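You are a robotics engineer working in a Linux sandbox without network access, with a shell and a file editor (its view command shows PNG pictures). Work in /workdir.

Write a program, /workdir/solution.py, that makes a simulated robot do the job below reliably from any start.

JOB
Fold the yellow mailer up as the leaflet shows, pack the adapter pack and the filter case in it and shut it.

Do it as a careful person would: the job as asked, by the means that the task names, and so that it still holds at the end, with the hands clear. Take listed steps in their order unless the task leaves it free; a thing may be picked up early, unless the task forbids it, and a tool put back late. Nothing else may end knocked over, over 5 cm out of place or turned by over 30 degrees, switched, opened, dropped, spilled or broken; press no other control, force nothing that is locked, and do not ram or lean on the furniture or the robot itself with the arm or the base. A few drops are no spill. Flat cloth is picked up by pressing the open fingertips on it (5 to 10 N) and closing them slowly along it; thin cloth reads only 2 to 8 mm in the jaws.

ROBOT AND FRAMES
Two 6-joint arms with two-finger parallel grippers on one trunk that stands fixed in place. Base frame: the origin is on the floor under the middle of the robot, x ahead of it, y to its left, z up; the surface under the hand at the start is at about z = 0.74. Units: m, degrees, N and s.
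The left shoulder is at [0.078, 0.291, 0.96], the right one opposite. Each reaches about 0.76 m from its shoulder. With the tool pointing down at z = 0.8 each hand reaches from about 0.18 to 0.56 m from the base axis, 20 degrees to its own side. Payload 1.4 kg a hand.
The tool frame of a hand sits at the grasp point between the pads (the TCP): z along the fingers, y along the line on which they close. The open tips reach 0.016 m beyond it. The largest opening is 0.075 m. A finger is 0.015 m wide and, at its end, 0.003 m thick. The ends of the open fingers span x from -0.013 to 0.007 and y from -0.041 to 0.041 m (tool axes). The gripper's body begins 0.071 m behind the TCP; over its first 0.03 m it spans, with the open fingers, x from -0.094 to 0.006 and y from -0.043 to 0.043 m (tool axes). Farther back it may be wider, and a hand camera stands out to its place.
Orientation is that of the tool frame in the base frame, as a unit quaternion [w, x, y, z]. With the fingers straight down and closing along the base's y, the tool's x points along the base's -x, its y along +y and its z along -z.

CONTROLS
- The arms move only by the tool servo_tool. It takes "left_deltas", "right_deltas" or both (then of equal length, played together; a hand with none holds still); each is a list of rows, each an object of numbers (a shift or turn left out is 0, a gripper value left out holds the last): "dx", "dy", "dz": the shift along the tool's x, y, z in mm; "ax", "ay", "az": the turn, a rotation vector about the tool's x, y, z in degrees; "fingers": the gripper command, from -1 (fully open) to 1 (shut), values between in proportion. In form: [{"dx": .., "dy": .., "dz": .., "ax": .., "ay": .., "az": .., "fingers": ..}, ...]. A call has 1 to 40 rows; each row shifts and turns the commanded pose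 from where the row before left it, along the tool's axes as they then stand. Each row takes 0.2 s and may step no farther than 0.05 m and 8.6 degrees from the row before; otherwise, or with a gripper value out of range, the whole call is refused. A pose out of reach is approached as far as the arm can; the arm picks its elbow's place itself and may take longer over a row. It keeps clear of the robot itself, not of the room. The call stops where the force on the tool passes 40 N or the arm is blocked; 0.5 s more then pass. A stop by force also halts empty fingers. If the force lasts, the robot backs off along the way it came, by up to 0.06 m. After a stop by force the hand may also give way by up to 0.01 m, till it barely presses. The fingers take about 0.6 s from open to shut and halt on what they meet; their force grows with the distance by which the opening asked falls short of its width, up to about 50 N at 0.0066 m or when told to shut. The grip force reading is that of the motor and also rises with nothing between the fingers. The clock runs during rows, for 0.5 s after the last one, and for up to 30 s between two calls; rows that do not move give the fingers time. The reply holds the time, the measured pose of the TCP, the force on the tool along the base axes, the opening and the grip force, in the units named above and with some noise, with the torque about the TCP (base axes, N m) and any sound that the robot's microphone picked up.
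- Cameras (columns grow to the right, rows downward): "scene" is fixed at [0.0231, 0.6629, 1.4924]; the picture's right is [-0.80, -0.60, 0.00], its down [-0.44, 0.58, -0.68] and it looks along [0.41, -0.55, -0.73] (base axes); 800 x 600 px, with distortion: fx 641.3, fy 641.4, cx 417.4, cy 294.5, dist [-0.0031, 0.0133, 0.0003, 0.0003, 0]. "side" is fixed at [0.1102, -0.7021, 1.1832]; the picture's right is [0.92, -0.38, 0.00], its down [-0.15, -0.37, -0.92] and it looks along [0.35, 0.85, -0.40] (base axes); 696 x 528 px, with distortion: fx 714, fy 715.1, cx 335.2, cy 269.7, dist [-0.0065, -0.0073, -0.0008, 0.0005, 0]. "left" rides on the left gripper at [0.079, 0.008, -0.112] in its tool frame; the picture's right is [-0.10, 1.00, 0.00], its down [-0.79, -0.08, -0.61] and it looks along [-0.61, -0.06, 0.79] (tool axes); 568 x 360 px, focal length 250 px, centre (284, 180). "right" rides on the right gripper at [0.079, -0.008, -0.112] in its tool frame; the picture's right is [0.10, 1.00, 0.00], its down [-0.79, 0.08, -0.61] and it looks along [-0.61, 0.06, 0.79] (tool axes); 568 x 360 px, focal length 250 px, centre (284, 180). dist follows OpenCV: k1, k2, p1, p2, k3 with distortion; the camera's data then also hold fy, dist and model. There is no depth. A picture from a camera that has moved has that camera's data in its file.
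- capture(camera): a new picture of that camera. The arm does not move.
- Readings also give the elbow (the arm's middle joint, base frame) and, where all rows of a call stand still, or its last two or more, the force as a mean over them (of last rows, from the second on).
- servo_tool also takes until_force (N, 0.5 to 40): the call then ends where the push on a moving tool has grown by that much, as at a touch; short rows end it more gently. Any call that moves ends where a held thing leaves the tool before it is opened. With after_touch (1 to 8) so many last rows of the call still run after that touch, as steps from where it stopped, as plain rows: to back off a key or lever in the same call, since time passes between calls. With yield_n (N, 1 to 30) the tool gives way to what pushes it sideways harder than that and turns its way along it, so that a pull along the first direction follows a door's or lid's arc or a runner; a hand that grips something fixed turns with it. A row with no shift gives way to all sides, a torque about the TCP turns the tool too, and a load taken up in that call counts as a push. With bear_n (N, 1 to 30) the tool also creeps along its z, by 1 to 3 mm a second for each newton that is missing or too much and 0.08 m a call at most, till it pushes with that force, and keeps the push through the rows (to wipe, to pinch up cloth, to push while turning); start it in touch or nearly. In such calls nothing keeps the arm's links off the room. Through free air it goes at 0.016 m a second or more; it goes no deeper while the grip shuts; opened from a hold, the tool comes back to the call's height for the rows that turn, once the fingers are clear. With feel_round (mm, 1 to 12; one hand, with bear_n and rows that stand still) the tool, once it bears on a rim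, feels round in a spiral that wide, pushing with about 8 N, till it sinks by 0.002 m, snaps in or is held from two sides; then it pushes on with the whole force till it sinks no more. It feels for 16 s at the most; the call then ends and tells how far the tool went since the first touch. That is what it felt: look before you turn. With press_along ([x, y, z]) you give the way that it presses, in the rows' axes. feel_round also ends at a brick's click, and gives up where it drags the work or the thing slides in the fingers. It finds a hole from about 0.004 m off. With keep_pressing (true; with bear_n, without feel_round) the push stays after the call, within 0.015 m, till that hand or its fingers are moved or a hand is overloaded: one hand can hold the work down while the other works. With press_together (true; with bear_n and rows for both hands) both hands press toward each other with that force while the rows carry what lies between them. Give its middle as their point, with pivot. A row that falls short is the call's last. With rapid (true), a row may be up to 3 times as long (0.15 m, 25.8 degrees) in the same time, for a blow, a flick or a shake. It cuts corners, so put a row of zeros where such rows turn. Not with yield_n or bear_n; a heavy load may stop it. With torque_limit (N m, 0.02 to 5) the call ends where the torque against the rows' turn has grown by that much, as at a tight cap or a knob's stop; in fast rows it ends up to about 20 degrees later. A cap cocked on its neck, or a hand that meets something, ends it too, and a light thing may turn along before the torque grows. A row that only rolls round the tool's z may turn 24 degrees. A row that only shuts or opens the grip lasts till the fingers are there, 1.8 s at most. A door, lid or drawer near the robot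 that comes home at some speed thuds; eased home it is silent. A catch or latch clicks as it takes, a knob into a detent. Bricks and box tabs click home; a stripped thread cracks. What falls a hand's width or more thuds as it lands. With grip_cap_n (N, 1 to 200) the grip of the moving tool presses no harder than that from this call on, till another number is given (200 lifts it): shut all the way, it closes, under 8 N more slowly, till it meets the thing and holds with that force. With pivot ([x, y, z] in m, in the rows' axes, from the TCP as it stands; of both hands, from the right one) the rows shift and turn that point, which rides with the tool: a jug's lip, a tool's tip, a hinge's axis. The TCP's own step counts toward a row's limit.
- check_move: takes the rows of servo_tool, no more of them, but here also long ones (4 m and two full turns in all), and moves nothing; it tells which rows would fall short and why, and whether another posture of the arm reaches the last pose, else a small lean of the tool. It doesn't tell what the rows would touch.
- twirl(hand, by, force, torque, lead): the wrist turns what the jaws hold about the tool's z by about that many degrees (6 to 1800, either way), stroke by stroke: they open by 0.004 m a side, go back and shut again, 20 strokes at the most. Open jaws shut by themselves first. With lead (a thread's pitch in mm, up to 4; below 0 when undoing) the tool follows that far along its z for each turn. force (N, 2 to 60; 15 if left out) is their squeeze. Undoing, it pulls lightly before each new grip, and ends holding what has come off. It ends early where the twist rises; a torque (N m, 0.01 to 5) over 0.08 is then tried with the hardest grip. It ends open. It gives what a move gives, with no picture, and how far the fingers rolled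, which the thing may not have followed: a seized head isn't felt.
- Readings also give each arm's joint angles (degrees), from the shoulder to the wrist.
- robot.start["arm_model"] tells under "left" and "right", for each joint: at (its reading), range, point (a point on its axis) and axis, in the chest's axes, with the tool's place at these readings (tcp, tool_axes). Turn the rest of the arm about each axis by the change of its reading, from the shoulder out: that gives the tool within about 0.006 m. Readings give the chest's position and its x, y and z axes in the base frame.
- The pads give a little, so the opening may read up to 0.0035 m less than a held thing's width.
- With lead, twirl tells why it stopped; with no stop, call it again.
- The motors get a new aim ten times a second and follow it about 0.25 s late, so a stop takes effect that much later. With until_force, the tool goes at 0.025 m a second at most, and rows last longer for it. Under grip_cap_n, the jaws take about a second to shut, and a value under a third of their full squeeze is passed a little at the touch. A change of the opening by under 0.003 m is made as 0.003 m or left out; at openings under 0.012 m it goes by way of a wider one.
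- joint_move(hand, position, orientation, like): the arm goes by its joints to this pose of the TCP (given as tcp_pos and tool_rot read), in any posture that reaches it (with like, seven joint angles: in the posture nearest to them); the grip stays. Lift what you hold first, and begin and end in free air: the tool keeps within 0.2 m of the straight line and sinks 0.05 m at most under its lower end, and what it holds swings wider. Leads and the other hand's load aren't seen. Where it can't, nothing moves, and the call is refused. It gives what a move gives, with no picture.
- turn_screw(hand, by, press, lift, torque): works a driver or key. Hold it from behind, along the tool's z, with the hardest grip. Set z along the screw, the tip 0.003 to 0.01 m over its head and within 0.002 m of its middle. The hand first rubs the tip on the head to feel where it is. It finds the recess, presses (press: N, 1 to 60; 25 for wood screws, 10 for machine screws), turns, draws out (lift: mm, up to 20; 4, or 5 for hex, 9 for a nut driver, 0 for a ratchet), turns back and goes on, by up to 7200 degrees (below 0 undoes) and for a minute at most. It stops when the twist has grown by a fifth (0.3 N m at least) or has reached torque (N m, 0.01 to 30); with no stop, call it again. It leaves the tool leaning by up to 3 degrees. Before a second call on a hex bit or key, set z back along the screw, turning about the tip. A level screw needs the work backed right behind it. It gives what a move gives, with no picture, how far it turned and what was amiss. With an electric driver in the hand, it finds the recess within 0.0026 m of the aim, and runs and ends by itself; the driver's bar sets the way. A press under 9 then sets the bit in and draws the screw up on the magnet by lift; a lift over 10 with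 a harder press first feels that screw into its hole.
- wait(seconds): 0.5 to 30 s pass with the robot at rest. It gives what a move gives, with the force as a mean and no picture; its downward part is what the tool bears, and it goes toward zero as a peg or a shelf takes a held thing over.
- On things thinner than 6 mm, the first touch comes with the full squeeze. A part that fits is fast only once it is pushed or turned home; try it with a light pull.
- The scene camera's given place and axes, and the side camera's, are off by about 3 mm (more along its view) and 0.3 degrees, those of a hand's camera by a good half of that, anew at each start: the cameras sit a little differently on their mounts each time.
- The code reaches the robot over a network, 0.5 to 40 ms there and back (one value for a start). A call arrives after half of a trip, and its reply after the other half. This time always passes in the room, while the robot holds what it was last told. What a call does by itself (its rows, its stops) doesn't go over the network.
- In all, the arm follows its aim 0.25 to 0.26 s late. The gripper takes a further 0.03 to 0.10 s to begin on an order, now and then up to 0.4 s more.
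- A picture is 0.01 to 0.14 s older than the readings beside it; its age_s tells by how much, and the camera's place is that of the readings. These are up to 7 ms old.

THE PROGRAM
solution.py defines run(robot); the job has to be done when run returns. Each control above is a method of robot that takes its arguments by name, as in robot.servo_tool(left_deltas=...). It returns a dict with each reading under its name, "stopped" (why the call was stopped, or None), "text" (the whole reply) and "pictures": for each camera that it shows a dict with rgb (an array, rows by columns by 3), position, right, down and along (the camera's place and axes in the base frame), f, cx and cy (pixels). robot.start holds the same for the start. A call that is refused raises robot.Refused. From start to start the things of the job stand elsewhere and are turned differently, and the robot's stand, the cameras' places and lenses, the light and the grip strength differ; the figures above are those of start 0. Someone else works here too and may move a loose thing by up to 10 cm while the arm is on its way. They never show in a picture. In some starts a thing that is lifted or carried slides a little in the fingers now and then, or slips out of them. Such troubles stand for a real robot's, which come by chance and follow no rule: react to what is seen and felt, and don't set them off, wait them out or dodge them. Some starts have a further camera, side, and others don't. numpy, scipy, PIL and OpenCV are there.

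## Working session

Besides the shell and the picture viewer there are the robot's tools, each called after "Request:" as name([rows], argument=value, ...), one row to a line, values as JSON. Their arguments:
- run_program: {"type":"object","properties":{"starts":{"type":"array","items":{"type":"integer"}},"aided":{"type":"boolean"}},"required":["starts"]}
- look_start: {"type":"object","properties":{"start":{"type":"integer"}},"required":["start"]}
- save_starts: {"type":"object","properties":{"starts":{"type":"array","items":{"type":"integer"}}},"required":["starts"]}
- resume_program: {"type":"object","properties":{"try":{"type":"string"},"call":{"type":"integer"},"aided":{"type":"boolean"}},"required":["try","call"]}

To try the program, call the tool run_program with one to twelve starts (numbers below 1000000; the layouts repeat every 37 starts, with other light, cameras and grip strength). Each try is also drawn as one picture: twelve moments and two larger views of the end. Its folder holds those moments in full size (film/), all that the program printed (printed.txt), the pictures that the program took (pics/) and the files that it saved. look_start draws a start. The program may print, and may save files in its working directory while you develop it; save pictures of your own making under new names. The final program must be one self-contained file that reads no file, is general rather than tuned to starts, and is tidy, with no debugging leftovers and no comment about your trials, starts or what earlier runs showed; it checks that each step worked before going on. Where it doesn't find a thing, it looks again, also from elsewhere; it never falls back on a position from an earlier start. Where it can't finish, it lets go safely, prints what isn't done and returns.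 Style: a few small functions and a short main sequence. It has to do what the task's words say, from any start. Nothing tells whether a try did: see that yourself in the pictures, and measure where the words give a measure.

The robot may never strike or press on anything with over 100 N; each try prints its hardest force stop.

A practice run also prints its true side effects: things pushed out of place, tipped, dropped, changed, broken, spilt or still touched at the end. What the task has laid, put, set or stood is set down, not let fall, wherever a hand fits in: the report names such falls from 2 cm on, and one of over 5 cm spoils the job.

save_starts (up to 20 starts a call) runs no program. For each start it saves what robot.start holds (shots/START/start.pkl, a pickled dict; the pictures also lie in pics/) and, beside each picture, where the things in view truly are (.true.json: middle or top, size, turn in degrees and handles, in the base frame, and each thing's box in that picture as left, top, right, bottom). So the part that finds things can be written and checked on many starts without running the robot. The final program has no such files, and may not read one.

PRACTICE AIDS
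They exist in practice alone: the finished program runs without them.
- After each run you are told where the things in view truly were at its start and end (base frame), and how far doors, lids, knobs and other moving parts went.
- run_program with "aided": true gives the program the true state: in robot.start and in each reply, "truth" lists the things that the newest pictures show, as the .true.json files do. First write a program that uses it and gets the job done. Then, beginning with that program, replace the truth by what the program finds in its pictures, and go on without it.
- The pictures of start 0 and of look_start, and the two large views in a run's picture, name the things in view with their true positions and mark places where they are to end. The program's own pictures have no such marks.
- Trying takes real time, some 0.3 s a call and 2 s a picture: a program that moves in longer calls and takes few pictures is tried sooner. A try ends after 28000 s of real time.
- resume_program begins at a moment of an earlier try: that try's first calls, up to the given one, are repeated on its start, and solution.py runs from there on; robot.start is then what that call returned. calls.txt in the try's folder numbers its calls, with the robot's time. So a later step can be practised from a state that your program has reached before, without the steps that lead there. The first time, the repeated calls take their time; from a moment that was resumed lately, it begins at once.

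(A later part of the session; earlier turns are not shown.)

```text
truly, parts that move: yellow mailer front wall turns from 90 (shut) to 0 (open) degrees: 0 at the start, 0 to 140 on the way, 89.2 at the end; yellow mailer back wall turns from 90 (shut) to 0 (open) degrees: -0 at the start, -0.2 to 156.2 on the way, 91.2 at the end; yellow mailer left outer wall turns from 90 (shut) to 0 (open) degrees: -0 at the start, -0 to 90.4 on the way, 89.6 at the end; yellow mailer left front ear turns from 90 (shut) to 0 (open) degrees: -0 at the start, -10.5 to 141.1 on the way, 89.5 at the end; yellow mailer right outer wall turns from 90 (shut) to 0 (open) degrees: -0 at the start, -0.4 to 90.4 on the way, 89.6 at the end; yellow mailer left back ear turns from 90 (shut) to 0 (open) degrees: 0 at the start, -58.6 to 138.9 on the way, 89.5 at the end; yellow mailer right front ear turns from 90 (shut) to 0 (open) degrees: -0 at the start, -10.5 to 141.8 on the way, 89.5 at the end; yellow mailer left wall top turns from 90 (shut) to 0 (open) degrees: 0 at the start, -0.5 to 99.3 on the way, 82.5 at the end
The mailer is folded, packed and shut.

start 3702: the program ran to its end; ended at 624 s after 302 calls; force stops 0; side effects: none; picture: runs/122_start3702/film.png
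truly, at the start (base frame, m): yellow mailer middle [0.417, 0.047, 0.741], turned -94.0 degrees; adapter pack middle [0.597, -0.298, 0.753], turned 158.0 degrees; yellow mailer inside top [0.421, 0.047, 0.743], turned -94.0 degrees; filter case middle [0.631, -0.215, 0.752], turned 158.0 degrees; yellow mailer left inner wall middle [0.431, 0.233, 0.741], turned to 0.0 degrees (shut 90.0, open 0.0); yellow mailer left front ear middle [0.339, 0.163, 0.741], turned to -0.0 degrees (shut 90.0, open 0.0); yellow mailer left wall top middle [0.428, 0.199, 0.741], turned to 0.0 degrees (shut 90.0, open 0.0); yellow mailer left outer wall middle [0.426, 0.166, 0.741], turned to -0.0 degrees (shut 90.0, open 0.0); yellow mailer left back ear middle [0.51, 0.15, 0.741], turned to 0.0 degrees (shut 90.0, open 0.0); yellow mailer front wall middle [0.33, 0.053, 0.741], turned to 0.0 degrees (shut 90.0, open 0.0)
truly, at the end (base frame, m): yellow mailer middle [0.424, 0.139, 0.741], turned -83.0 degrees; adapter pack middle [0.418, 0.174, 0.752], turned 97.0 degrees; yellow mailer inside top [0.428, 0.139, 0.743], turned -83.0 degrees; filter case middle [0.427, 0.105, 0.751], turned -171.0 degrees; yellow mailer right wall top middle [0.435, 0.054, 0.803], turned to 82.3 degrees (shut 90.0, open 0.0); yellow mailer left wall top middle [0.413, 0.223, 0.803], turned to 83.9 degrees (shut 90.0, open 0.0); yellow mailer right front ear middle [0.403, 0.05, 0.771], turned to 89.5 degrees (shut 90.0, open 0.0); yellow mailer left front ear middle [0.382, 0.219, 0.771], turned to 89.5 degrees (shut 90.0, open 0.0); yellow mailer right outer wall middle [0.435, 0.051, 0.772], turned to 89.6 degrees (shut 90.0, open 0.0); yellow mailer left outer wall middle [0.413, 0.227, 0.772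], turned to 89.6 degrees (shut 90.0, open 0.0); yellow mailer right lid wing middle [0.434, 0.064, 0.778], turned to 94.6 degrees (shut 90.0, open 0.0); yellow mailer right inner wall middle [0.435, 0.058, 0.773], turned to 96.9 degrees (shut 90.0, open 0.0); yellow mailer left lid wing middle [0.415, 0.216, 0.778], turned to 89.0 degrees (shut 90.0, open 0.0); yellow mailer left inner wall middle [0.414, 0.22, 0.773], turned to 95.4 degrees (shut 90.0, open 0.0); yellow mailer right back ear middle [0.466, 0.058, 0.77], turned to 89.5 degrees (shut 90.0, open 0.0); yellow mailer left back ear middle [0.444, 0.227, 0.77], turned to 89.5 degrees (shut 90.0, open 0.0)
truly, parts that move: yellow mailer left inner wall turns from 90 (shut) to 0 (open) degrees: 0 at the start, 0 to 108 on the way, 95.4 at the end; yellow mailer left front ear turns from 90 (shut) to 0 (open) degrees: -0 at the start, -12.6 to 140.4 on the way, 89.5 at the end; yellow mailer left wall top turns from 90 (shut) to 0 (open) degrees: 0 at the start, -0.4 to 99.3 on the way, 83.9 at the end; yellow mailer left outer wall turns from 90 (shut) to 0 (open) degrees: -0 at the start, -0 to 90.4 on the way, 89.6 at the end; yellow mailer left back ear turns from 90 (shut) to 0 (open) degrees: 0 at the start, -54.9 to 142.1 on the way, 89.5 at the end; yellow mailer front wall turns from 90 (shut) to 0 (open) degrees: 0 at the start, 0 to 141 on the way, 89.2 at the end; yellow mailer right inner wall turns from 90 (shut) to 0 (open) degrees: 0 at the start, 0 to 106 on the way, 96.9 at the end; yellow mailer right wall top turns from 90 (shut) to 0 (open) degrees: 0 at the start, -0.5 to 99.4 on the way, 82.3 at the end
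The mailer is folded, packed and shut.

start 3703: the program ran to its end; ended at 662 s after 326 calls; force stops 0; side effects: none; picture: runs/122_start3703/film.png
truly, at the start (base frame, m): yellow mailer middle [0.515, 0.279, 0.741], turned -90.0 degrees; adapter pack middle [0.462, -0.115, 0.753], turned 92.0 degrees; yellow mailer inside top [0.519, 0.279, 0.743], turned -90.0 degrees; filter case middle [0.552, -0.112, 0.752], turned 92.0 degrees; yellow mailer left front ear middle [0.429, 0.389, 0.741], turned to -0.0 degrees (shut 90.0, open 0.0); yellow mailer left inner wall middle [0.515, 0.465, 0.741], turned to 0.0 degrees (shut 90.0, open 0.0); yellow mailer left wall top middle [0.515, 0.432, 0.741], turned to 0.0 degrees (shut 90.0, open 0.0); yellow mailer left outer wall middle [0.515, 0.398, 0.741], turned to -0.0 degrees (shut 90.0, open 0.0); yellow mailer front wall middle [0.428, 0.279, 0.741], turned to 0.0 degrees (shut 90.0, open 0.0); goods tray middle [0.507, -0.114, 0.746], turned 92.0 degrees; yellow mailer left back ear middle [0.6, 0.389, 0.741], turned to 0.0 degrees (shut 90.0, open 0.0); teal t-shirt middle [0.769, -0.332, 0.79], its own corners (two of the hem, then the upper outer ends) [[0.726, -0.43, 0.746], [0.744, -0.398, 0.745], [0.809, -0.429, 0.775], [0.794, -0.428, 0.748]], the middle of its top edge [0.79, -0.273, 0.823], 12% lying open
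truly, at the end (base frame, m): yellow mailer middle [0.425, 0.138, 0.741], turned -84.0 degrees; adapter pack middle [0.419, 0.176, 0.752], turned 97.0 degrees; yellow mailer inside top [0.429, 0.139, 0.743], turned -84.0 degrees; filter case middle [0.431, 0.105, 0.751], turned 96.0 degrees; yellow mailer right wall top middle [0.434, 0.054, 0.803], turned to 81.9 degrees (shut 90.0, open 0.0); yellow mailer left wall top middle [0.416, 0.223, 0.803], turned to 82.9 degrees (shut 90.0, open 0.0); yellow mailer left front ear middle [0.384, 0.22, 0.771], turned to 89.5 degrees (shut 90.0, open 0.0); yellow mailer right front ear middle [0.403, 0.05, 0.771], turned to 89.5 degrees (shut 90.0, open 0.0); yellow mailer right outer wall middle [0.435, 0.05, 0.772], turned to 89.6 degrees (shut 90.0, open 0.0); yellow mailer right lid wing middle [0.434, 0.062, 0.778], turned to 90.0 degrees (shut 90.0, open 0.0); yellow mailer left outer wall middle [0.416, 0.226, 0.772], turned to 89.6 degrees (shut 90.0, open 0.0); yellow mailer right inner wall middle [0.434, 0.058, 0.773], turned to 97.3 degrees (shut 90.0, open 0.0); yellow mailer left inner wall middle [0.417, 0.219, 0.773], turned to 96.4 degrees (shut 90.0, open 0.0); yellow mailer left lid wing middle [0.418, 0.212, 0.778], turned to 98.1 degrees (shut 90.0, open 0.0); yellow mailer right back ear middle [0.465, 0.057, 0.77], turned to 89.5 degrees (shut 90.0, open 0.0); yellow mailer left back ear middle [0.447, 0.226, 0.77], turned to 89.5 degrees (shut 90.0, open 0.0)
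truly, parts that move: yellow mailer left front ear turns from 90 (shut) to 0 (open) degrees: -0 at the start, -6.5 to 142 on the way, 89.5 at the end; yellow mailer left inner wall turns from 90 (shut) to 0 (open) degrees: 0 at the start, 0 to 109.3 on the way, 96.4 at the end; yellow mailer left wall top turns from 90 (shut) to 0 (open) degrees: 0 at the start, -0.4 to 99 on the way, 82.9 at the end; yellow mailer left outer wall turns from 90 (shut) to 0 (open) degrees: -0 at the start, -0.1 to 90.4 on the way, 89.6 at the end; yellow mailer front wall turns from 90 (shut) to 0 (open) degrees: 0 at the start, 0 to 138 on the way, 89.2 at the end; yellow mailer left back ear turns from 90 (shut) to 0 (open) degrees: 0 at the start, -52.5 to 141.8 on the way, 89.5 at the end; yellow mailer right front ear turns from 90 (shut) to 0 (open) degrees: -0 at the start, -6.5 to 143.6 on the way, 89.5 at the end; yellow mailer back wall turns from 90 (shut) to 0 (open) degrees: -0 at the start, -0.7 to 154.4 on the way, 91.2 at the end
The mailer is folded, packed and shut.

start 3704: the program ran to its end; ended at 681 s after 333 calls; force stops 0; side effects: none; picture: runs/122_start3704/film.png
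truly, at the start (base frame, m): yellow mailer middle [0.317, 0.136, 0.741], turned -151.0 degrees; adapter pack middle [0.286, -0.217, 0.753], turned 14.0 degrees; yellow mailer inside top [0.319, 0.133, 0.743], turned -151.0 degrees; filter case middle [0.308, -0.305, 0.752], turned 14.0 degrees; yellow mailer back wall middle [0.36, 0.06, 0.741], turned to -0.0 degrees (shut 90.0, open 0.0); yellow mailer right outer wall middle [0.214, 0.078, 0.741], turned to -0.0 degrees (shut 90.0, open 0.0); yellow mailer right back ear middle [0.264, 0.007, 0.741], turned to 0.0 degrees (shut 90.0, open 0.0); yellow mailer front wall middle [0.275, 0.212, 0.741], turned to 0.0 degrees (shut 90.0, open 0.0); yellow mailer left outer wall middle [0.421, 0.194, 0.741], turned to -0.0 degrees (shut 90.0, open 0.0); yellow mailer left back ear middle [0.455, 0.115, 0.741], turned to 0.0 degrees (shut 90.0, open 0.0); yellow mailer right wall top middle [0.184, 0.061, 0.741], turned to 0.0 degrees (shut 90.0, open 0.0); yellow mailer lid middle [0.402, -0.014, 0.741], turned to -0.0 degrees (shut 90.0, open 0.0); yellow mailer right lid wing middle [0.316, -0.064, 0.741], turned to 0.0 degrees (shut 90.0, open 0.0); yellow mailer right front ear middle [0.179, 0.157, 0.741], turned to -0.0 degrees (shut 90.0, open 0.0); goods tray middle [0.297, -0.261, 0.746], turned 14.0 degrees; yellow mailer left front ear middle [0.371, 0.265, 0.741], turned to -0.0 degrees (shut 90.0, open 0.0)
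truly, at the end (base frame, m): yellow mailer middle [0.412, 0.138, 0.741], turned -82.0 degrees; adapter pack middle [0.407, 0.176, 0.752], turned 99.0 degrees; yellow mailer inside top [0.416, 0.139, 0.743], turned -82.0 degrees; filter case middle [0.419, 0.107, 0.751], turned 98.0 degrees; yellow mailer left wall top middle [0.4, 0.222, 0.803], turned to 82.9 degrees (shut 90.0, open 0.0); yellow mailer right wall top middle [0.425, 0.054, 0.803], turned to 83.0 degrees (shut 90.0, open 0.0); yellow mailer left front ear middle [0.368, 0.217, 0.771], turned to 89.5 degrees (shut 90.0, open 0.0); yellow mailer right front ear middle [0.393, 0.049, 0.771], turned to 89.5 degrees (shut 90.0, open 0.0); yellow mailer left outer wall middle [0.399, 0.226, 0.772], turned to 89.6 degrees (shut 90.0, open 0.0); yellow mailer left lid wing middle [0.401, 0.214, 0.778], turned to 90.2 degrees (shut 90.0, open 0.0); yellow mailer right outer wall middle [0.425, 0.05, 0.772], turned to 89.6 degrees (shut 90.0, open 0.0); yellow mailer left inner wall middle [0.4, 0.218, 0.773], turned to 96.3 degrees (shut 90.0, open 0.0); yellow mailer right lid wing middle [0.424, 0.064, 0.778], turned to 94.3 degrees (shut 90.0, open 0.0); yellow mailer right inner wall middle [0.424, 0.057, 0.773], turned to 96.3 degrees (shut 90.0, open 0.0); yellow mailer left back ear middle [0.43, 0.227, 0.77], turned to 89.5 degrees (shut 90.0, open 0.0); yellow mailer right back ear middle [0.455, 0.058, 0.77], turned to 89.5 degrees (shut 90.0, open 0.0)
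truly, parts that move: yellow mailer back wall turns from 90 (shut) to 0 (open) degrees: -0 at the start, -0.2 to 155.5 on the way, 91.2 at the end; yellow mailer right outer wall turns from 90 (shut) to 0 (open) degrees: -0 at the start, -0.2 to 90.4 on the way, 89.6 at the end; yellow mailer right back ear turns from 90 (shut) to 0 (open) degrees: 0 at the start, -56.4 to 140.5 on the way, 89.5 at the end; yellow mailer front wall turns from 90 (shut) to 0 (open) degrees: 0 at the start, 0 to 142.2 on the way, 89.2 at the end; yellow mailer left outer wall turns from 90 (shut) to 0 (open) degrees: -0 at the start, -0.1 to 90.4 on the way, 89.6 at the end; yellow mailer left back ear turns from 90 (shut) to 0 (open) degrees: 0 at the start, -56 to 141.7 on the way, 89.5 at the end; yellow mailer right wall top turns from 90 (shut) to 0 (open) degrees: 0 at the start, -0.6 to 99.4 on the way, 83 at the end; yellow mailer lid turns from 90 (shut) to 0 (open) degrees: -0 at the start, -2.7 to 91.2 on the way, 91.2 at the end
pack the adapter pack: the arm stopped: stopped in row 1 (right hand): the held thing left the tool; the commanded pose is now the measured one
The mailer is folded, packed and shut.

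start 3705: the program ran to its end; ended at 614 s after 293 calls; force stops 0; side effects: none; picture: runs/122_start3705/film.png
truly, at the start (base frame, m): yellow mailer middle [0.488, 0.282, 0.741], turned -80.0 degrees; adapter pack middle [0.527, -0.118, 0.753], turned 108.0 degrees; yellow mailer inside top [0.492, 0.283, 0.743], turned -80.0 degrees; filter case middle [0.612, -0.089, 0.752], turned 108.0 degrees; yellow mailer left front ear middle [0.385, 0.376, 0.741], turned to -0.0 degrees (shut 90.0, open 0.0); yellow mailer left inner wall middle [0.456, 0.465, 0.741], turned to 0.0 degrees (shut 90.0, open 0.0); yellow mailer left wall top middle [0.462, 0.433, 0.741], turned to 0.0 degrees (shut 90.0, open 0.0); yellow mailer left outer wall middle [0.467, 0.399, 0.741], turned to -0.0 degrees (shut 90.0, open 0.0); yellow mailer front wall middle [0.402, 0.267, 0.741], turned to 0.0 degrees (shut 90.0, open 0.0); yellow mailer left back ear middle [0.553, 0.405, 0.741], turned to 0.0 degrees (shut 90.0, open 0.0)
truly, at the end (base frame, m): yellow mailer middle [0.41, 0.15, 0.741], turned -79.0 degrees; adapter pack middle [0.402, 0.183, 0.752], turned 101.0 degrees; yellow mailer inside top [0.413, 0.151, 0.743], turned -79.0 degrees; filter case middle [0.412, 0.116, 0.751], turned 101.0 degrees; yellow mailer left wall top middle [0.394, 0.234, 0.803], turned to 82.6 degrees (shut 90.0, open 0.0); yellow mailer right wall top middle [0.425, 0.066, 0.803], turned to 82.4 degrees (shut 90.0, open 0.0); yellow mailer right front ear middle [0.394, 0.061, 0.771], turned to 89.5 degrees (shut 90.0, open 0.0); yellow mailer left front ear middle [0.362, 0.228, 0.771], turned to 89.5 degrees (shut 90.0, open 0.0); yellow mailer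 right outer wall middle [0.426, 0.063, 0.772], turned to 89.6 degrees (shut 90.0, open 0.0); yellow mailer left outer wall middle [0.393, 0.237, 0.772], turned to 89.6 degrees (shut 90.0, open 0.0); yellow mailer left lid wing middle [0.396, 0.226, 0.778], turned to 89.0 degrees (shut 90.0, open 0.0); yellow mailer right lid wing middle [0.424, 0.075, 0.778], turned to 89.9 degrees (shut 90.0, open 0.0); yellow mailer right inner wall middle [0.425, 0.07, 0.773], turned to 96.9 degrees (shut 90.0, open 0.0); yellow mailer left inner wall middle [0.395, 0.23, 0.773], turned to 96.6 degrees (shut 90.0, open 0.0); yellow mailer right back ear middle [0.456, 0.072, 0.77], turned to 89.5 degrees (shut 90.0, open 0.0); yellow mailer left back ear middle [0.424, 0.239, 0.77], turned to 89.5 degrees (shut 90.0, open 0.0)
truly, parts that move: yellow mailer left front ear turns from 90 (shut) to 0 (open) degrees: -0 at the start, -12.2 to 142.2 on the way, 89.5 at the end; yellow mailer left inner wall turns from 90 (shut) to 0 (open) degrees: 0 at the start, 0 to 113.3 on the way, 96.6 at the end; yellow mailer left wall top turns from 90 (shut) to 0 (open) degrees: 0 at the start, -0.5 to 99 on the way, 82.6 at the end; yellow mailer left outer wall turns from 90 (shut) to 0 (open) degrees: -0 at the start, -0 to 90.4 on the way, 89.6 at the end; yellow mailer front wall turns from 90 (shut) to 0 (open) degrees: 0 at the start, 0 to 140.8 on the way, 89.2 at the end; yellow mailer left back ear turns from 90 (shut) to 0 (open) degrees: 0 at the start, -55.3 to 139.3 on the way, 89.5 at the end; yellow mailer right front ear turns from 90 (shut) to 0 (open) degrees: -0 at the start, -12.2 to 142.7 on the way, 89.5 at the end; yellow mailer back wall turns from 90 (shut) to 0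 (open) degrees: -0 at the start, -0.2 to 155.2 on the way, 91.2 at the end
The mailer is folded, packed and shut.

start 3706: the program ran to its end; ended at 699 s after 331 calls; force stops 0; side effects: none; picture: runs/122_start3706/film.png
truly, at the start (base frame, m): yellow mailer middle [0.401, 0.219, 0.741], turned -87.0 degrees; adapter pack middle [0.326, -0.053, 0.753], turned 76.0 degrees; yellow mailer inside top [0.405, 0.219, 0.743], turned -87.0 degrees; filter case middle [0.414, -0.075, 0.752], turned 76.0 degrees; yellow mailer front wall middle [0.314, 0.214, 0.741], turned to 0.0 degrees (shut 90.0, open 0.0); yellow mailer left front ear middle [0.309, 0.324, 0.741], turned to -0.0 degrees (shut 90.0, open 0.0); yellow mailer left outer wall middle [0.394, 0.338, 0.741], turned to -0.0 degrees (shut 90.0, open 0.0); yellow mailer right front ear middle [0.321, 0.105, 0.741], turned to -0.0 degrees (shut 90.0, open 0.0); yellow mailer left wall top middle [0.392, 0.372, 0.741], turned to 0.0 degrees (shut 90.0, open 0.0); yellow mailer right outer wall middle [0.407, 0.1, 0.741], turned to -0.0 degrees (shut 90.0, open 0.0); yellow mailer left inner wall middle [0.391, 0.405, 0.741], turned to 0.0 degrees (shut 90.0, open 0.0); yellow mailer back wall middle [0.488, 0.224, 0.741], turned to -0.0 degrees (shut 90.0, open 0.0); yellow mailer left back ear middle [0.48, 0.334, 0.741], turned to 0.0 degrees (shut 90.0, open 0.0); yellow mailer right wall top middle [0.409, 0.067, 0.741], turned to 0.0 degrees (shut 90.0, open 0.0); yellow mailer right back ear middle [0.492, 0.114, 0.741], turned to 0.0 degrees (shut 90.0, open 0.0); yellow mailer right inner wall middle [0.411, 0.033, 0.741], turned to 0.0 degrees (shut 90.0, open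 0.0)
truly, at the end (base frame, m): yellow mailer middle [0.419, 0.152, 0.741], turned -85.0 degrees; adapter pack middle [0.409, 0.187, 0.752], turned 96.0 degrees; yellow mailer inside top [0.423, 0.152, 0.743], turned -85.0 degrees; filter case middle [0.42, 0.113, 0.751], turned 97.0 degrees; yellow mailer right lid wing middle [0.422, 0.075, 0.816], turned to 90.7 degrees (shut 90.0, open 0.0); yellow mailer left lid wing middle [0.409, 0.228, 0.816], turned to 89.3 degrees (shut 90.0, open 0.0); yellow mailer right wall top middle [0.426, 0.067, 0.803], turned to 83.2 degrees (shut 90.0, open 0.0); yellow mailer tuck flap middle [0.358, 0.146, 0.856], turned to 53.4 degrees (shut 90.0, open 0.0); yellow mailer left wall top middle [0.411, 0.236, 0.803], turned to 83.2 degrees (shut 90.0, open 0.0); yellow mailer right front ear middle [0.395, 0.064, 0.77], turned to 89.5 degrees (shut 90.0, open 0.0); goods tray middle [0.37, -0.064, 0.746], turned 76.0 degrees; yellow mailer left front ear middle [0.38, 0.234, 0.77], turned to 89.5 degrees (shut 90.0, open 0.0); yellow mailer right outer wall middle [0.426, 0.063, 0.772], turned to 89.6 degrees (shut 90.0, open 0.0); yellow mailer right inner wall middle [0.426, 0.07, 0.773], turned to 96.0 degrees (shut 90.0, open 0.0); yellow mailer left outer wall middle [0.411, 0.24, 0.772], turned to 89.6 degrees (shut 90.0, open 0.0); yellow mailer left inner wall middle [0.412, 0.233, 0.773], turned to 96.1 degrees (shut 90.0, open 0.0)
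truly, parts that move: yellow mailer front wall turns from 90 (shut) to 0 (open) degrees: 0 at the start, 0 to 140.1 on the way, 91.1 at the end; yellow mailer left front ear turns from 90 (shut) to 0 (open) degrees: -0 at the start, -10.8 to 141.1 on the way, 89.5 at the end; yellow mailer left outer wall turns from 90 (shut) to 0 (open) degrees: -0 at the start, -0 to 90.4 on the way, 89.6 at the end; yellow mailer right front ear turns from 90 (shut) to 0 (open) degrees: -0 at the start, -10.8 to 141.1 on the way, 89.5 at the end; yellow mailer left wall top turns from 90 (shut) to 0 (open) degrees: 0 at the start, -0.4 to 99.3 on the way, 83.2 at the end; yellow mailer right outer wall turns from 90 (shut) to 0 (open) degrees: -0 at the start, -0.4 to 90.4 on the way, 89.6 at the end; yellow mailer left inner wall turns from 90 (shut) to 0 (open) degrees: 0 at the start, 0 to 107.8 on the way, 96.1 at the end; yellow mailer back wall turns from 90 (shut) to 0 (open) degrees: -0 at the start, -0.2 to 155.6 on the way, 91.2 at the end
Stopped: could not shut the lid. Not done: shut

start 3707: the program ran to its end; ended at 638 s after 311 calls; force stops 0; side effects: none; picture: runs/122_start3707/film.png
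truly, at the start (base frame, m): yellow mailer middle [0.469, 0.296, 0.741], turned -105.0 degrees; adapter pack middle [0.456, -0.083, 0.753], turned -72.0 degrees; yellow mailer inside top [0.473, 0.295, 0.743], turned -105.0 degrees; filter case middle [0.371, -0.111, 0.752], turned -72.0 degrees; yellow mailer front wall middle [0.385, 0.319, 0.741], turned to 0.0 degrees (shut 90.0, open 0.0); yellow mailer right front ear middle [0.358, 0.212, 0.741], turned to -0.0 degrees (shut 90.0, open 0.0); yellow mailer right outer wall middle [0.438, 0.181, 0.741], turned to -0.0 degrees (shut 90.0, open 0.0); yellow mailer right wall top middle [0.429, 0.148, 0.741], turned to 0.0 degrees (shut 90.0, open 0.0); yellow mailer left front ear middle [0.415, 0.424, 0.741], turned to -0.0 degrees (shut 90.0, open 0.0); yellow mailer right inner wall middle [0.421, 0.116, 0.741], turned to 0.0 degrees (shut 90.0, open 0.0); yellow mailer left outer wall middle [0.5, 0.411, 0.741], turned to -0.0 degrees (shut 90.0, open 0.0); yellow mailer right back ear middle [0.523, 0.168, 0.741], turned to 0.0 degrees (shut 90.0, open 0.0); yellow mailer back wall middle [0.553, 0.273, 0.741], turned to -0.0 degrees (shut 90.0, open 0.0); yellow mailer left wall top middle [0.508, 0.444, 0.741], turned to 0.0 degrees (shut 90.0, open 0.0); yellow mailer left inner wall middle [0.517, 0.476, 0.741], turned to 0.0 degrees (shut 90.0, open 0.0); yellow mailer left back ear middle [0.58, 0.38, 0.741], turned to 0.0 degrees (shut 90.0, open 0.0)
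truly, at the end (base frame, m): yellow mailer middle [0.396, 0.155, 0.741], turned -81.0 degrees; adapter pack middle [0.389, 0.189, 0.752], turned -81.0 degrees; yellow mailer inside top [0.4, 0.156, 0.743], turned -81.0 degrees; filter case middle [0.406, 0.118, 0.751], turned -79.0 degrees; yellow mailer right wall top middle [0.409, 0.071, 0.803], turned to 83.2 degrees (shut 90.0, open 0.0); yellow mailer left wall top middle [0.384, 0.239, 0.803], turned to 83.7 degrees (shut 90.0, open 0.0); yellow mailer right front ear middle [0.377, 0.066, 0.771], turned to 89.5 degrees (shut 90.0, open 0.0); yellow mailer left front ear middle [0.352, 0.234, 0.771], turned to 89.5 degrees (shut 90.0, open 0.0); yellow mailer right outer wall middle [0.41, 0.068, 0.772], turned to 89.6 degrees (shut 90.0, open 0.0); yellow mailer right lid wing middle [0.408, 0.079, 0.778], turned to 90.4 degrees (shut 90.0, open 0.0); yellow mailer right inner wall middle [0.408, 0.075, 0.773], turned to 96.1 degrees (shut 90.0, open 0.0); yellow mailer left outer wall middle [0.383, 0.243, 0.772], turned to 89.6 degrees (shut 90.0, open 0.0); yellow mailer left lid wing middle [0.386, 0.229, 0.778], turned to 96.0 degrees (shut 90.0, open 0.0); yellow mailer left inner wall middle [0.384, 0.236, 0.773], turned to 95.6 degrees (shut 90.0, open 0.0); yellow mailer right back ear middle [0.44, 0.076, 0.77], turned to 89.5 degrees (shut 90.0, open 0.0); goods tray middle [0.413, -0.097, 0.746], turned -72.0 degrees
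truly, parts that move: yellow mailer front wall turns from 90 (shut) to 0 (open) degrees: 0 at the start, 0 to 141.4 on the way, 89.2 at the end; yellow mailer right front ear turns from 90 (shut) to 0 (open) degrees: -0 at the start, -13.5 to 140.4 on the way, 89.5 at the end; yellow mailer right outer wall turns from 90 (shut) to 0 (open) degrees: -0 at the start, -0.1 to 90.4 on the way, 89.6 at the end; yellow mailer right wall top turns from 90 (shut) to 0 (open) degrees: 0 at the start, -0.6 to 98.8 on the way, 83.2 at the end; yellow mailer left front ear turns from 90 (shut) to 0 (open) degrees: -0 at the start, -13.5 to 144.5 on the way, 89.5 at the end; yellow mailer right inner wall turns from 90 (shut) to 0 (open) degrees: 0 at the start, 0 to 110.4 on the way, 96.1 at the end; yellow mailer left outer wall turns from 90 (shut) to 0 (open) degrees: -0 at the start, -0.1 to 90.4 on the way, 89.6 at the end; yellow mailer right back ear turns from 90 (shut) to 0 (open) degrees: 0 at the start, -57.7 to 140.3 on the way, 89.5 at the end
The mailer is folded, packed and shut.

start 3708: the program ran to its end; ended at 702 s after 351 calls; force stops 0; side effects: none; picture: runs/122_start3708/film.png
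truly, at the start (base frame, m): yellow mailer middle [0.346, 0.073, 0.741], turned -89.0 degrees; adapter pack middle [0.252, -0.227, 0.753], turned 44.0 degrees; yellow mailer inside top [0.35, 0.073, 0.743], turned -89.0 degrees; filter case middle [0.314, -0.291, 0.752], turned 44.0 degrees; yellow mailer front wall middle [0.259, 0.071, 0.741], turned to 0.0 degrees (shut 90.0, open 0.0); goods tray middle [0.283, -0.259, 0.746], turned 44.0 degrees; yellow mailer right front ear middle [0.263, -0.039, 0.741], turned to -0.0 degrees (shut 90.0, open 0.0); yellow mailer right outer wall middle [0.349, -0.046, 0.741], turned to -0.0 degrees (shut 90.0, open 0.0); yellow mailer left front ear middle [0.257, 0.181, 0.741], turned to -0.0 degrees (shut 90.0, open 0.0); yellow mailer right inner wall middle [0.35, -0.113, 0.741], turned to 0.0 degrees (shut 90.0, open 0.0); yellow mailer right wall top middle [0.349, -0.08, 0.741], turned to 0.0 degrees (shut 90.0, open 0.0); yellow mailer left outer wall middle [0.343, 0.192, 0.741], turned to -0.0 degrees (shut 90.0, open 0.0); yellow mailer back wall middle [0.433, 0.075, 0.741], turned to -0.0 degrees (shut 90.0, open 0.0); yellow mailer right back ear middle [0.434, -0.035, 0.741], turned to 0.0 degrees (shut 90.0, open 0.0); yellow mailer left wall top middle [0.342, 0.226, 0.741], turned to 0.0 degrees (shut 90.0, open 0.0); yellow mailer left back ear middle [0.429, 0.185, 0.741], turned to 0.0 degrees (shut 90.0, open 0.0)
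truly, at the end (base frame, m): yellow mailer middle [0.402, 0.152, 0.741], turned -81.0 degrees; adapter pack middle [0.396, 0.189, 0.752], turned 100.0 degrees; yellow mailer inside top [0.406, 0.153, 0.743], turned -81.0 degrees; filter case middle [0.412, 0.119, 0.751], turned 10.0 degrees; yellow mailer right wall top middle [0.416, 0.068, 0.803], turned to 82.0 degrees (shut 90.0, open 0.0); yellow mailer left wall top middle [0.388, 0.236, 0.803], turned to 83.1 degrees (shut 90.0, open 0.0); yellow mailer left front ear middle [0.357, 0.231, 0.771], turned to 89.5 degrees (shut 90.0, open 0.0); yellow mailer right outer wall middle [0.416, 0.065, 0.772], turned to 89.6 degrees (shut 90.0, open 0.0); yellow mailer left outer wall middle [0.388, 0.24, 0.772], turned to 89.6 degrees (shut 90.0, open 0.0); yellow mailer right lid wing middle [0.415, 0.077, 0.778], turned to 91.2 degrees (shut 90.0, open 0.0); yellow mailer right inner wall middle [0.415, 0.072, 0.773], turned to 97.2 degrees (shut 90.0, open 0.0); yellow mailer left lid wing middle [0.39, 0.227, 0.778], turned to 94.4 degrees (shut 90.0, open 0.0); yellow mailer left inner wall middle [0.389, 0.233, 0.773], turned to 96.2 degrees (shut 90.0, open 0.0); yellow mailer right back ear middle [0.446, 0.073, 0.77], turned to 89.5 degrees (shut 90.0, open 0.0); yellow mailer left back ear middle [0.419, 0.241, 0.77], turned to 89.5 degrees (shut 90.0, open 0.0); yellow mailer lid middle [0.402, 0.152, 0.8], turned to 91.2 degrees (shut 90.0, open 0.0)
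truly, parts that move: yellow mailer front wall turns from 90 (shut) to 0 (open) degrees: 0 at the start, 0 to 140 on the way, 89.2 at the end; yellow mailer right front ear turns from 90 (shut) to 0 (open) degrees: -0 at the start, -10.7 to 141.7 on the way, 89.5 at the end; yellow mailer right outer wall turns from 90 (shut) to 0 (open) degrees: -0 at the start, -0.1 to 90.4 on the way, 89.6 at the end; yellow mailer left front ear turns from 90 (shut) to 0 (open) degrees: -0 at the start, -10.7 to 144.5 on the way, 89.5 at the end; yellow mailer right inner wall turns from 90 (shut) to 0 (open) degrees: 0 at the start, 0 to 103.8 on the way, 97.2 at the end; yellow mailer right wall top turns from 90 (shut) to 0 (open) degrees: 0 at the start, -0.5 to 99.4 on the way, 82 at the end; yellow mailer left outer wall turns from 90 (shut) to 0 (open) degrees: -0 at the start, -0 to 90.4 on the way, 89.6 at the end; yellow mailer back wall turns from 90 (shut) to 0 (open) degrees: -0 at the start, -0.4 to 156 on the way, 91.2 at the end
lock the right side: a pose is out of reach
The mailer is folded, packed and shut.

start 3709: the program ran to its end; ended at 637 s after 310 calls; force stops 0; side effects: none; picture: runs/122_start3709/film.png
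truly, at the start (base frame, m): yellow mailer middle [0.389, 0.179, 0.741], turned -98.0 degrees; adapter pack middle [0.305, -0.13, 0.753], turned 93.0 degrees; yellow mailer inside top [0.393, 0.178, 0.743], turned -98.0 degrees; filter case middle [0.394, -0.126, 0.752], turned 93.0 degrees; goods tray middle [0.349, -0.128, 0.746], turned 93.0 degrees; yellow mailer front wall middle [0.303, 0.19, 0.741], turned to 0.0 degrees (shut 90.0, open 0.0); yellow mailer right front ear middle [0.29, 0.081, 0.741], turned to -0.0 degrees (shut 90.0, open 0.0); yellow mailer right inner wall middle [0.365, -0.006, 0.741], turned to 0.0 degrees (shut 90.0, open 0.0); yellow mailer right wall top middle [0.369, 0.027, 0.741], turned to 0.0 degrees (shut 90.0, open 0.0); yellow mailer right outer wall middle [0.374, 0.061, 0.741], turned to -0.0 degrees (shut 90.0, open 0.0); yellow mailer left front ear middle [0.319, 0.299, 0.741], turned to -0.0 degrees (shut 90.0, open 0.0); yellow mailer left outer wall middle [0.405, 0.297, 0.741], turned to -0.0 degrees (shut 90.0, open 0.0); yellow mailer back wall middle [0.476, 0.167, 0.741], turned to -0.0 degrees (shut 90.0, open 0.0); yellow mailer right back ear middle [0.46, 0.058, 0.741], turned to 0.0 degrees (shut 90.0, open 0.0); yellow mailer left wall top middle [0.409, 0.33, 0.741], turned to 0.0 degrees (shut 90.0, open 0.0); yellow mailer left back ear middle [0.489, 0.276, 0.741], turned to 0.0 degrees (shut 90.0, open 0.0)
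truly, at the end (base frame, m): yellow mailer middle [0.414, 0.15, 0.741], turned -80.0 degrees; adapter pack middle [0.408, 0.187, 0.752], turned 101.0 degrees; yellow mailer inside top [0.418, 0.15, 0.743], turned -80.0 degrees; filter case middle [0.418, 0.116, 0.751], turned 101.0 degrees; yellow mailer left wall top middle [0.4, 0.234, 0.803], turned to 83.6 degrees (shut 90.0, open 0.0); yellow mailer right wall top middle [0.429, 0.066, 0.803], turned to 81.6 degrees (shut 90.0, open 0.0); yellow mailer right front ear middle [0.397, 0.06, 0.771], turned to 89.5 degrees (shut 90.0, open 0.0); yellow mailer left front ear middle [0.368, 0.228, 0.771], turned to 89.5 degrees (shut 90.0, open 0.0); yellow mailer left outer wall middle [0.399, 0.237, 0.772], turned to 89.6 degrees (shut 90.0, open 0.0); yellow mailer right outer wall middle [0.429, 0.062, 0.772], turned to 89.6 degrees (shut 90.0, open 0.0); yellow mailer left lid wing middle [0.402, 0.225, 0.778], turned to 90.3 degrees (shut 90.0, open 0.0); yellow mailer right lid wing middle [0.428, 0.074, 0.778], turned to 89.4 degrees (shut 90.0, open 0.0); yellow mailer left inner wall middle [0.4, 0.23, 0.773], turned to 95.7 degrees (shut 90.0, open 0.0); yellow mailer right inner wall middle [0.428, 0.069, 0.774], turned to 97.6 degrees (shut 90.0, open 0.0); yellow mailer left back ear middle [0.43, 0.239, 0.77], turned to 89.5 degrees (shut 90.0, open 0.0); yellow mailer right back ear middle [0.459, 0.071, 0.77], turned to 89.5 degrees (shut 90.0, open 0.0)
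truly, parts that move: yellow mailer front wall turns from 90 (shut) to 0 (open) degrees: 0 at the start, 0 to 139.1 on the way, 89.2 at the end; yellow mailer right front ear turns from 90 (shut) to 0 (open) degrees: -0 at the start, -8.7 to 141 on the way, 89.5 at the end; yellow mailer right inner wall turns from 90 (shut) to 0 (open) degrees: 0 at the start, 0 to 107.1 on the way, 97.6 at the end; yellow mailer right wall top turns from 90 (shut) to 0 (open) degrees: 0 at the start, -0.6 to 99.4 on the way, 81.6 at the end; yellow mailer right outer wall turns from 90 (shut) to 0 (open) degrees: -0 at the start, -0.1 to 90.4 on the way, 89.6 at the end; yellow mailer left front ear turns from 90 (shut) to 0 (open) degrees: -0 at the start, -8.7 to 144.1 on the way, 89.5 at the end; yellow mailer left outer wall turns from 90 (shut) to 0 (open) degrees: -0 at the start, -0.1 to 90.4 on the way, 89.6 at the end; yellow mailer back wall turns from 90 (shut) to 0 (open) degrees: -0 at the start, -0.2 to 156 on the way, 91.2 at the end
The mailer is folded, packed and shut.

start 3710: the program ran to its end; ended at 599 s after 290 calls; force stops 0; side effects: none; picture: runs/122_start3710/film.png
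truly, at the start (base frame, m): yellow mailer middle [0.406, 0.107, 0.741], turned -61.0 degrees; adapter pack middle [0.429, -0.177, 0.753], turned -106.0 degrees; yellow mailer inside top [0.409, 0.109, 0.743], turned -61.0 degrees; filter case middle [0.343, -0.152, 0.752], turned -106.0 degrees; yellow mailer front wall middle [0.33, 0.065, 0.741], turned to 0.0 degrees (shut 90.0, open 0.0); yellow mailer left front ear middle [0.277, 0.161, 0.741], turned to -0.0 degrees (shut 90.0, open 0.0); yellow mailer left outer wall middle [0.348, 0.211, 0.741], turned to -0.0 degrees (shut 90.0, open 0.0); yellow mailer left wall top middle [0.331, 0.24, 0.741], turned to 0.0 degrees (shut 90.0, open 0.0); yellow mailer right front ear middle [0.385, -0.031, 0.741], turned to -0.0 degrees (shut 90.0, open 0.0); yellow mailer left inner wall middle [0.315, 0.269, 0.741], turned to 0.0 degrees (shut 90.0, open 0.0); yellow mailer back wall middle [0.482, 0.149, 0.741], turned to -0.0 degrees (shut 90.0, open 0.0); yellow mailer right outer wall middle [0.464, 0.003, 0.741], turned to -0.0 degrees (shut 90.0, open 0.0); yellow mailer left back ear middle [0.427, 0.245, 0.741], turned to 0.0 degrees (shut 90.0, open 0.0); goods tray middle [0.386, -0.164, 0.746], turned -106.0 degrees; yellow mailer right wall top middle [0.48, -0.027, 0.741], turned to 0.0 degrees (shut 90.0, open 0.0); yellow mailer right back ear middle [0.534, 0.053, 0.741], turned to 0.0 degrees (shut 90.0, open 0.0)
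truly, at the end (base frame, m): yellow mailer middle [0.404, 0.138, 0.741], turned -81.0 degrees; adapter pack middle [0.397, 0.173, 0.752], turned -80.0 degrees; yellow mailer inside top [0.408, 0.139, 0.743], turned -81.0 degrees; filter case middle [0.412, 0.103, 0.751], turned -82.0 degrees; yellow mailer right wall top middle [0.417, 0.054, 0.803], turned to 83.1 degrees (shut 90.0, open 0.0); yellow mailer left wall top middle [0.391, 0.222, 0.803], turned to 82.5 degrees (shut 90.0, open 0.0); yellow mailer right front ear middle [0.386, 0.049, 0.771], turned to 89.5 degrees (shut 90.0, open 0.0); yellow mailer left front ear middle [0.36, 0.217, 0.771], turned to 89.5 degrees (shut 90.0, open 0.0); yellow mailer right outer wall middle [0.418, 0.051, 0.772], turned to 89.6 degrees (shut 90.0, open 0.0); yellow mailer right lid wing middle [0.417, 0.063, 0.778], turned to 91.6 degrees (shut 90.0, open 0.0); yellow mailer right inner wall middle [0.417, 0.058, 0.773], turned to 96.2 degrees (shut 90.0, open 0.0); yellow mailer left outer wall middle [0.391, 0.226, 0.772], turned to 89.6 degrees (shut 90.0, open 0.0); yellow mailer left lid wing middle [0.393, 0.215, 0.778], turned to 89.0 degrees (shut 90.0, open 0.0); yellow mailer left inner wall middle [0.392, 0.219, 0.773], turned to 96.8 degrees (shut 90.0, open 0.0); yellow mailer right back ear middle [0.448, 0.059, 0.77], turned to 89.5 degrees (shut 90.0, open 0.0); yellow mailer left back ear middle [0.422, 0.227, 0.77], turned to 89.5 degrees (shut 90.0, open 0.0)
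truly, parts that move: yellow mailer front wall turns from 90 (shut) to 0 (open) degrees: 0 at the start, 0 to 140.1 on the way, 89.2 at the end; yellow mailer left front ear turns from 90 (shut) to 0 (open) degrees: -0 at the start, -10.9 to 143.2 on the way, 89.5 at the end; yellow mailer left outer wall turns from 90 (shut) to 0 (open) degrees: -0 at the start, -0.1 to 90.4 on the way, 89.6 at the end; yellow mailer left wall top turns from 90 (shut) to 0 (open) degrees: 0 at the start, -0.4 to 99 on the way, 82.5 at the end; yellow mailer right front ear turns from 90 (shut) to 0 (open) degrees: -0 at the start, -10.9 to 144.4 on the way, 89.5 at the end; yellow mailer left inner wall turns from 90 (shut) to 0 (open) degrees: 0 at the start, 0 to 110.7 on the way, 96.8 at the end; yellow mailer back wall turns from 90 (shut) to 0 (open) degrees: -0 at the start, -0.4 to 156 on the way, 91.2 at the end; yellow mailer right outer wall turns from 90 (shut) to 0 (open) degrees: -0 at the start, -0.3 to 90.4 on the way, 89.6 at the end
The mailer is folded, packed and shut.
```

```bash
cd /workdir && cmp solution.py final.py && echo same && ls runs/122_start3706 && cat runs/122_start3706/printed.txt && ls runs/122_start3706/pics | tail -30 && cat src/h_lid.py
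```

```text
same
calls.txt
film
film.png
pics
printed.txt
solution.py
Stopped: could not shut the lid. Not done: shut
282_left.json
282_left.png
283_right.json
283_right.png
286_left.json
286_left.png
297_left.json
297_left.png
298_right.json
298_right.png
310_left.json
310_left.png
311_right.json
311_right.png
323_left.json
323_left.png
324_right.json
324_right.png
341_left.json
341_left.png
342_right.json
342_right.png
357_left.json
357_left.png
358_right.json
358_right.png
373_left.json
373_left.png
374_right.json
374_right.png
# ---------------------------------------------------------------- the lid

WINGS = ['left lid wing', 'right lid wing']
LID = ['lid', 'tuck flap'] + WINGS


def on_panel(name, stop, lid, tuck=0):
    """A stop given for the upright lid and tuck flap, taken along with the named panel as they bend."""
    upright = {**Mailer(WORLD).fold, **BOX}
    i = NAMES.index(name)
    return carried(stop, panel_poses({**upright, 'lid': lid, 'tuck flap': tuck})[i] @ inv(panel_poses(upright)[i]))


def on_tuck(tuck, lid, pitch, y, gap=0, push=0):
    return changed(on_panel('tuck flap', at(56.5, y, 197.4, -90, pitch, 0, gap), lid, tuck), push=push)


def fold_tuck(cell):
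    """Grip the tuck flap from the side and bend it over, pressing the light box down."""
    hand, rest, lid = cell.right, cell.fold['tuck flap'], cell.fold['lid']
    astride = on_tuck(rest, lid, 80, 48, 40)
    cell.move({hand: [changed(astride, x=0, y=160), changed(astride, y=130), astride]})
    cell.move({hand: [on_tuck(rest, lid, 80, 48)] * 4}, grip_cap_n=200)
    cell.move({hand: [on_tuck(rest, lid, 80, 48, push=6)] * 2}, speed=50)
    cell.move({hand: [on_tuck(a, -a / 8, 85, 48, push=7) for a in beyond(rest, [30, 60, 90, 122])]}, speed=80)
    cell.wait(8)
    astride = on_tuck(72, -5, 82, 48, 30)
    cell.move({hand: [on_tuck(a, -10, 85, 48, push=7) for a in (100, 80)] + [changed(astride, gap=0), astride, astride]},
              speed=90, may_slip=True)
    cell.move({hand: [changed(astride, y=130)]}, may_slip=True)
    cell.fold.update({'tuck flap': 67, 'lid': 0})


def fold_wing(cell, hand):
    """The other hand holds the lid by its tuck flap while this one pushes its wing over."""
    def on_wing(angle, force=0, back=0):
        return on_panel('lid', behind_flap((56.5, 77.3, 128), angle, force, back), -10)

    holder, name, last = cell.other(hand), f'{hand.name} lid wing', 159 if hand is cell.left else 154
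    rest, tuck, lid = cell.fold[name], cell.fold['tuck flap'] + 3, cell.fold['lid']
    astride, start = on_tuck(tuck, lid, 25, 10, 50), on_wing(rest, back=15)
    cell.move({holder: [behind(astride, 45), astride], hand: [changed(start, x=0, y=180), changed(start, y=170)]})
    cell.move({holder: [changed(astride, gap=0)] * 4}, grip_cap_n=200)
    cell.move({holder: [changed(astride, gap=0, push=7)] * 2 + [on_tuck(tuck + 5, -10, 25, 10, push=7)] * 2}, speed=50)
    cell.move({hand: [start]})
    cell.move({hand: [on_wing(a, 0.8 + a / 70) for a in [rest] + beyond(rest, [20, 45, 70, 90, 115, 140, last])]}, speed=80)
    cell.wait(10)
    cell.move({hand: [on_wing(115, 1), on_wing(90), on_wing(70), changed(on_wing(70), y=150)]}, speed=120)
    astride = on_tuck(tuck, 0, 25, 10, 50)
    cell.move({holder: [changed(astride, gap=0), astride, astride]}, may_slip=True)
    cell.move({holder: [behind(astride, 45)]}, may_slip=True)
    cell.fold.update({name: 90, 'lid': 0})


def spanning(near, far, finger, force):
    """The left hand across the lid, with its fingertips at these places (x, z)."""
    dx, dz = np.subtract(far, near) / (1, way(15)[0])
    x, z = far if finger > 0 else near
    return at(x, -45, z, -90, 15, np.degrees(np.arctan2(dz, dx)), np.hypot(dx, dz), finger, -force[1], force[0])


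def tucking(lid, tuck, on_flap=0, on_lid=0):
    """One finger bends the tuck flap in while the other bears on the lid."""
    angle, slope = 90 + lid + tuck, np.interp(lid, [0, 20, 60], [3, 20, 35])
    out = 30 * way(angle) + CARD / 2 * way(angle - 90)
    near = (56.5, 62.4) + 110 * way(90 + lid) + out
    far = near + way(slope) * (CARD / 2 - out @ way(lid)) / way(slope - lid)[0]
    return spanning(near, far, -1, on_flap * way(angle + 90) - on_lid * way(lid))


def pressing_lid(lid, near, force):
    return spanning(near, (56.5, 62.4) + 80 * way(90 + lid) + CARD / 2 * way(lid), 1, -force * way(lid))


def shut_lid(cell):
    """One hand backs the box; the other brings the lid down with the tuck flap bent in, and presses it home."""
    left, right = cell.hands
    lid, tuck, backing = max(cell.fold['lid'], 0), cell.fold['tuck flap'], at(65, 60, 46, -4, 0, -55)
    aside = changed(backing, yaw=4, x=76, y=140, z=70)
    over = changed(tucking(lid, tuck), gap=48)
    cell.move({right: [changed(aside, x=0, y=170, z=100), aside, changed(backing, yaw=2, x=74, y=110)],
               left: [at(-20, 150, 220, -40, 15, 0, 48, -1), changed(over, y=40, z=215), changed(over, z=200)]})
    cell.move({right: [changed(backing, yaw=0, x=72), backing, backing]}, speed=60)
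    cell.move({left: [changed(tucking(lid, a, 3), gap=48) for a in beyond(tuck, [90, 110])]}, speed=60)
    cell.move({left: [tucking(lid, 113, 3, 0.5)] * 2}, speed=60, may_slip=True)
    for angles in ((15, 30), (45,), (60,), (71,)):
        if angles[-1] > lid:
            cell.move({left: [tucking(a, np.interp(a, [30, 60], [113, 123]), 3, 0.5 + a / 40) for a in angles if a > lid]},
                      speed=60, may_slip=True)
    for stop in ((77, (-53, 71), 3), (83, (-65, 71), 4), (90, (-78, 66), 5), (90, (-78, 66), 9)):
        cell.move({left: [pressing_lid(*stop)] * 2}, speed=60, may_slip=True)
    cell.wait(10)
    stop = pressing_lid(90, (-78, 66), 0)
    cell.move({left: [stop, above(stop, 80)], right: [changed(backing, yaw=2, x=74), aside]}, may_slip=True)
    cell.fold.update({'lid': 90, 'tuck flap': 90})
```

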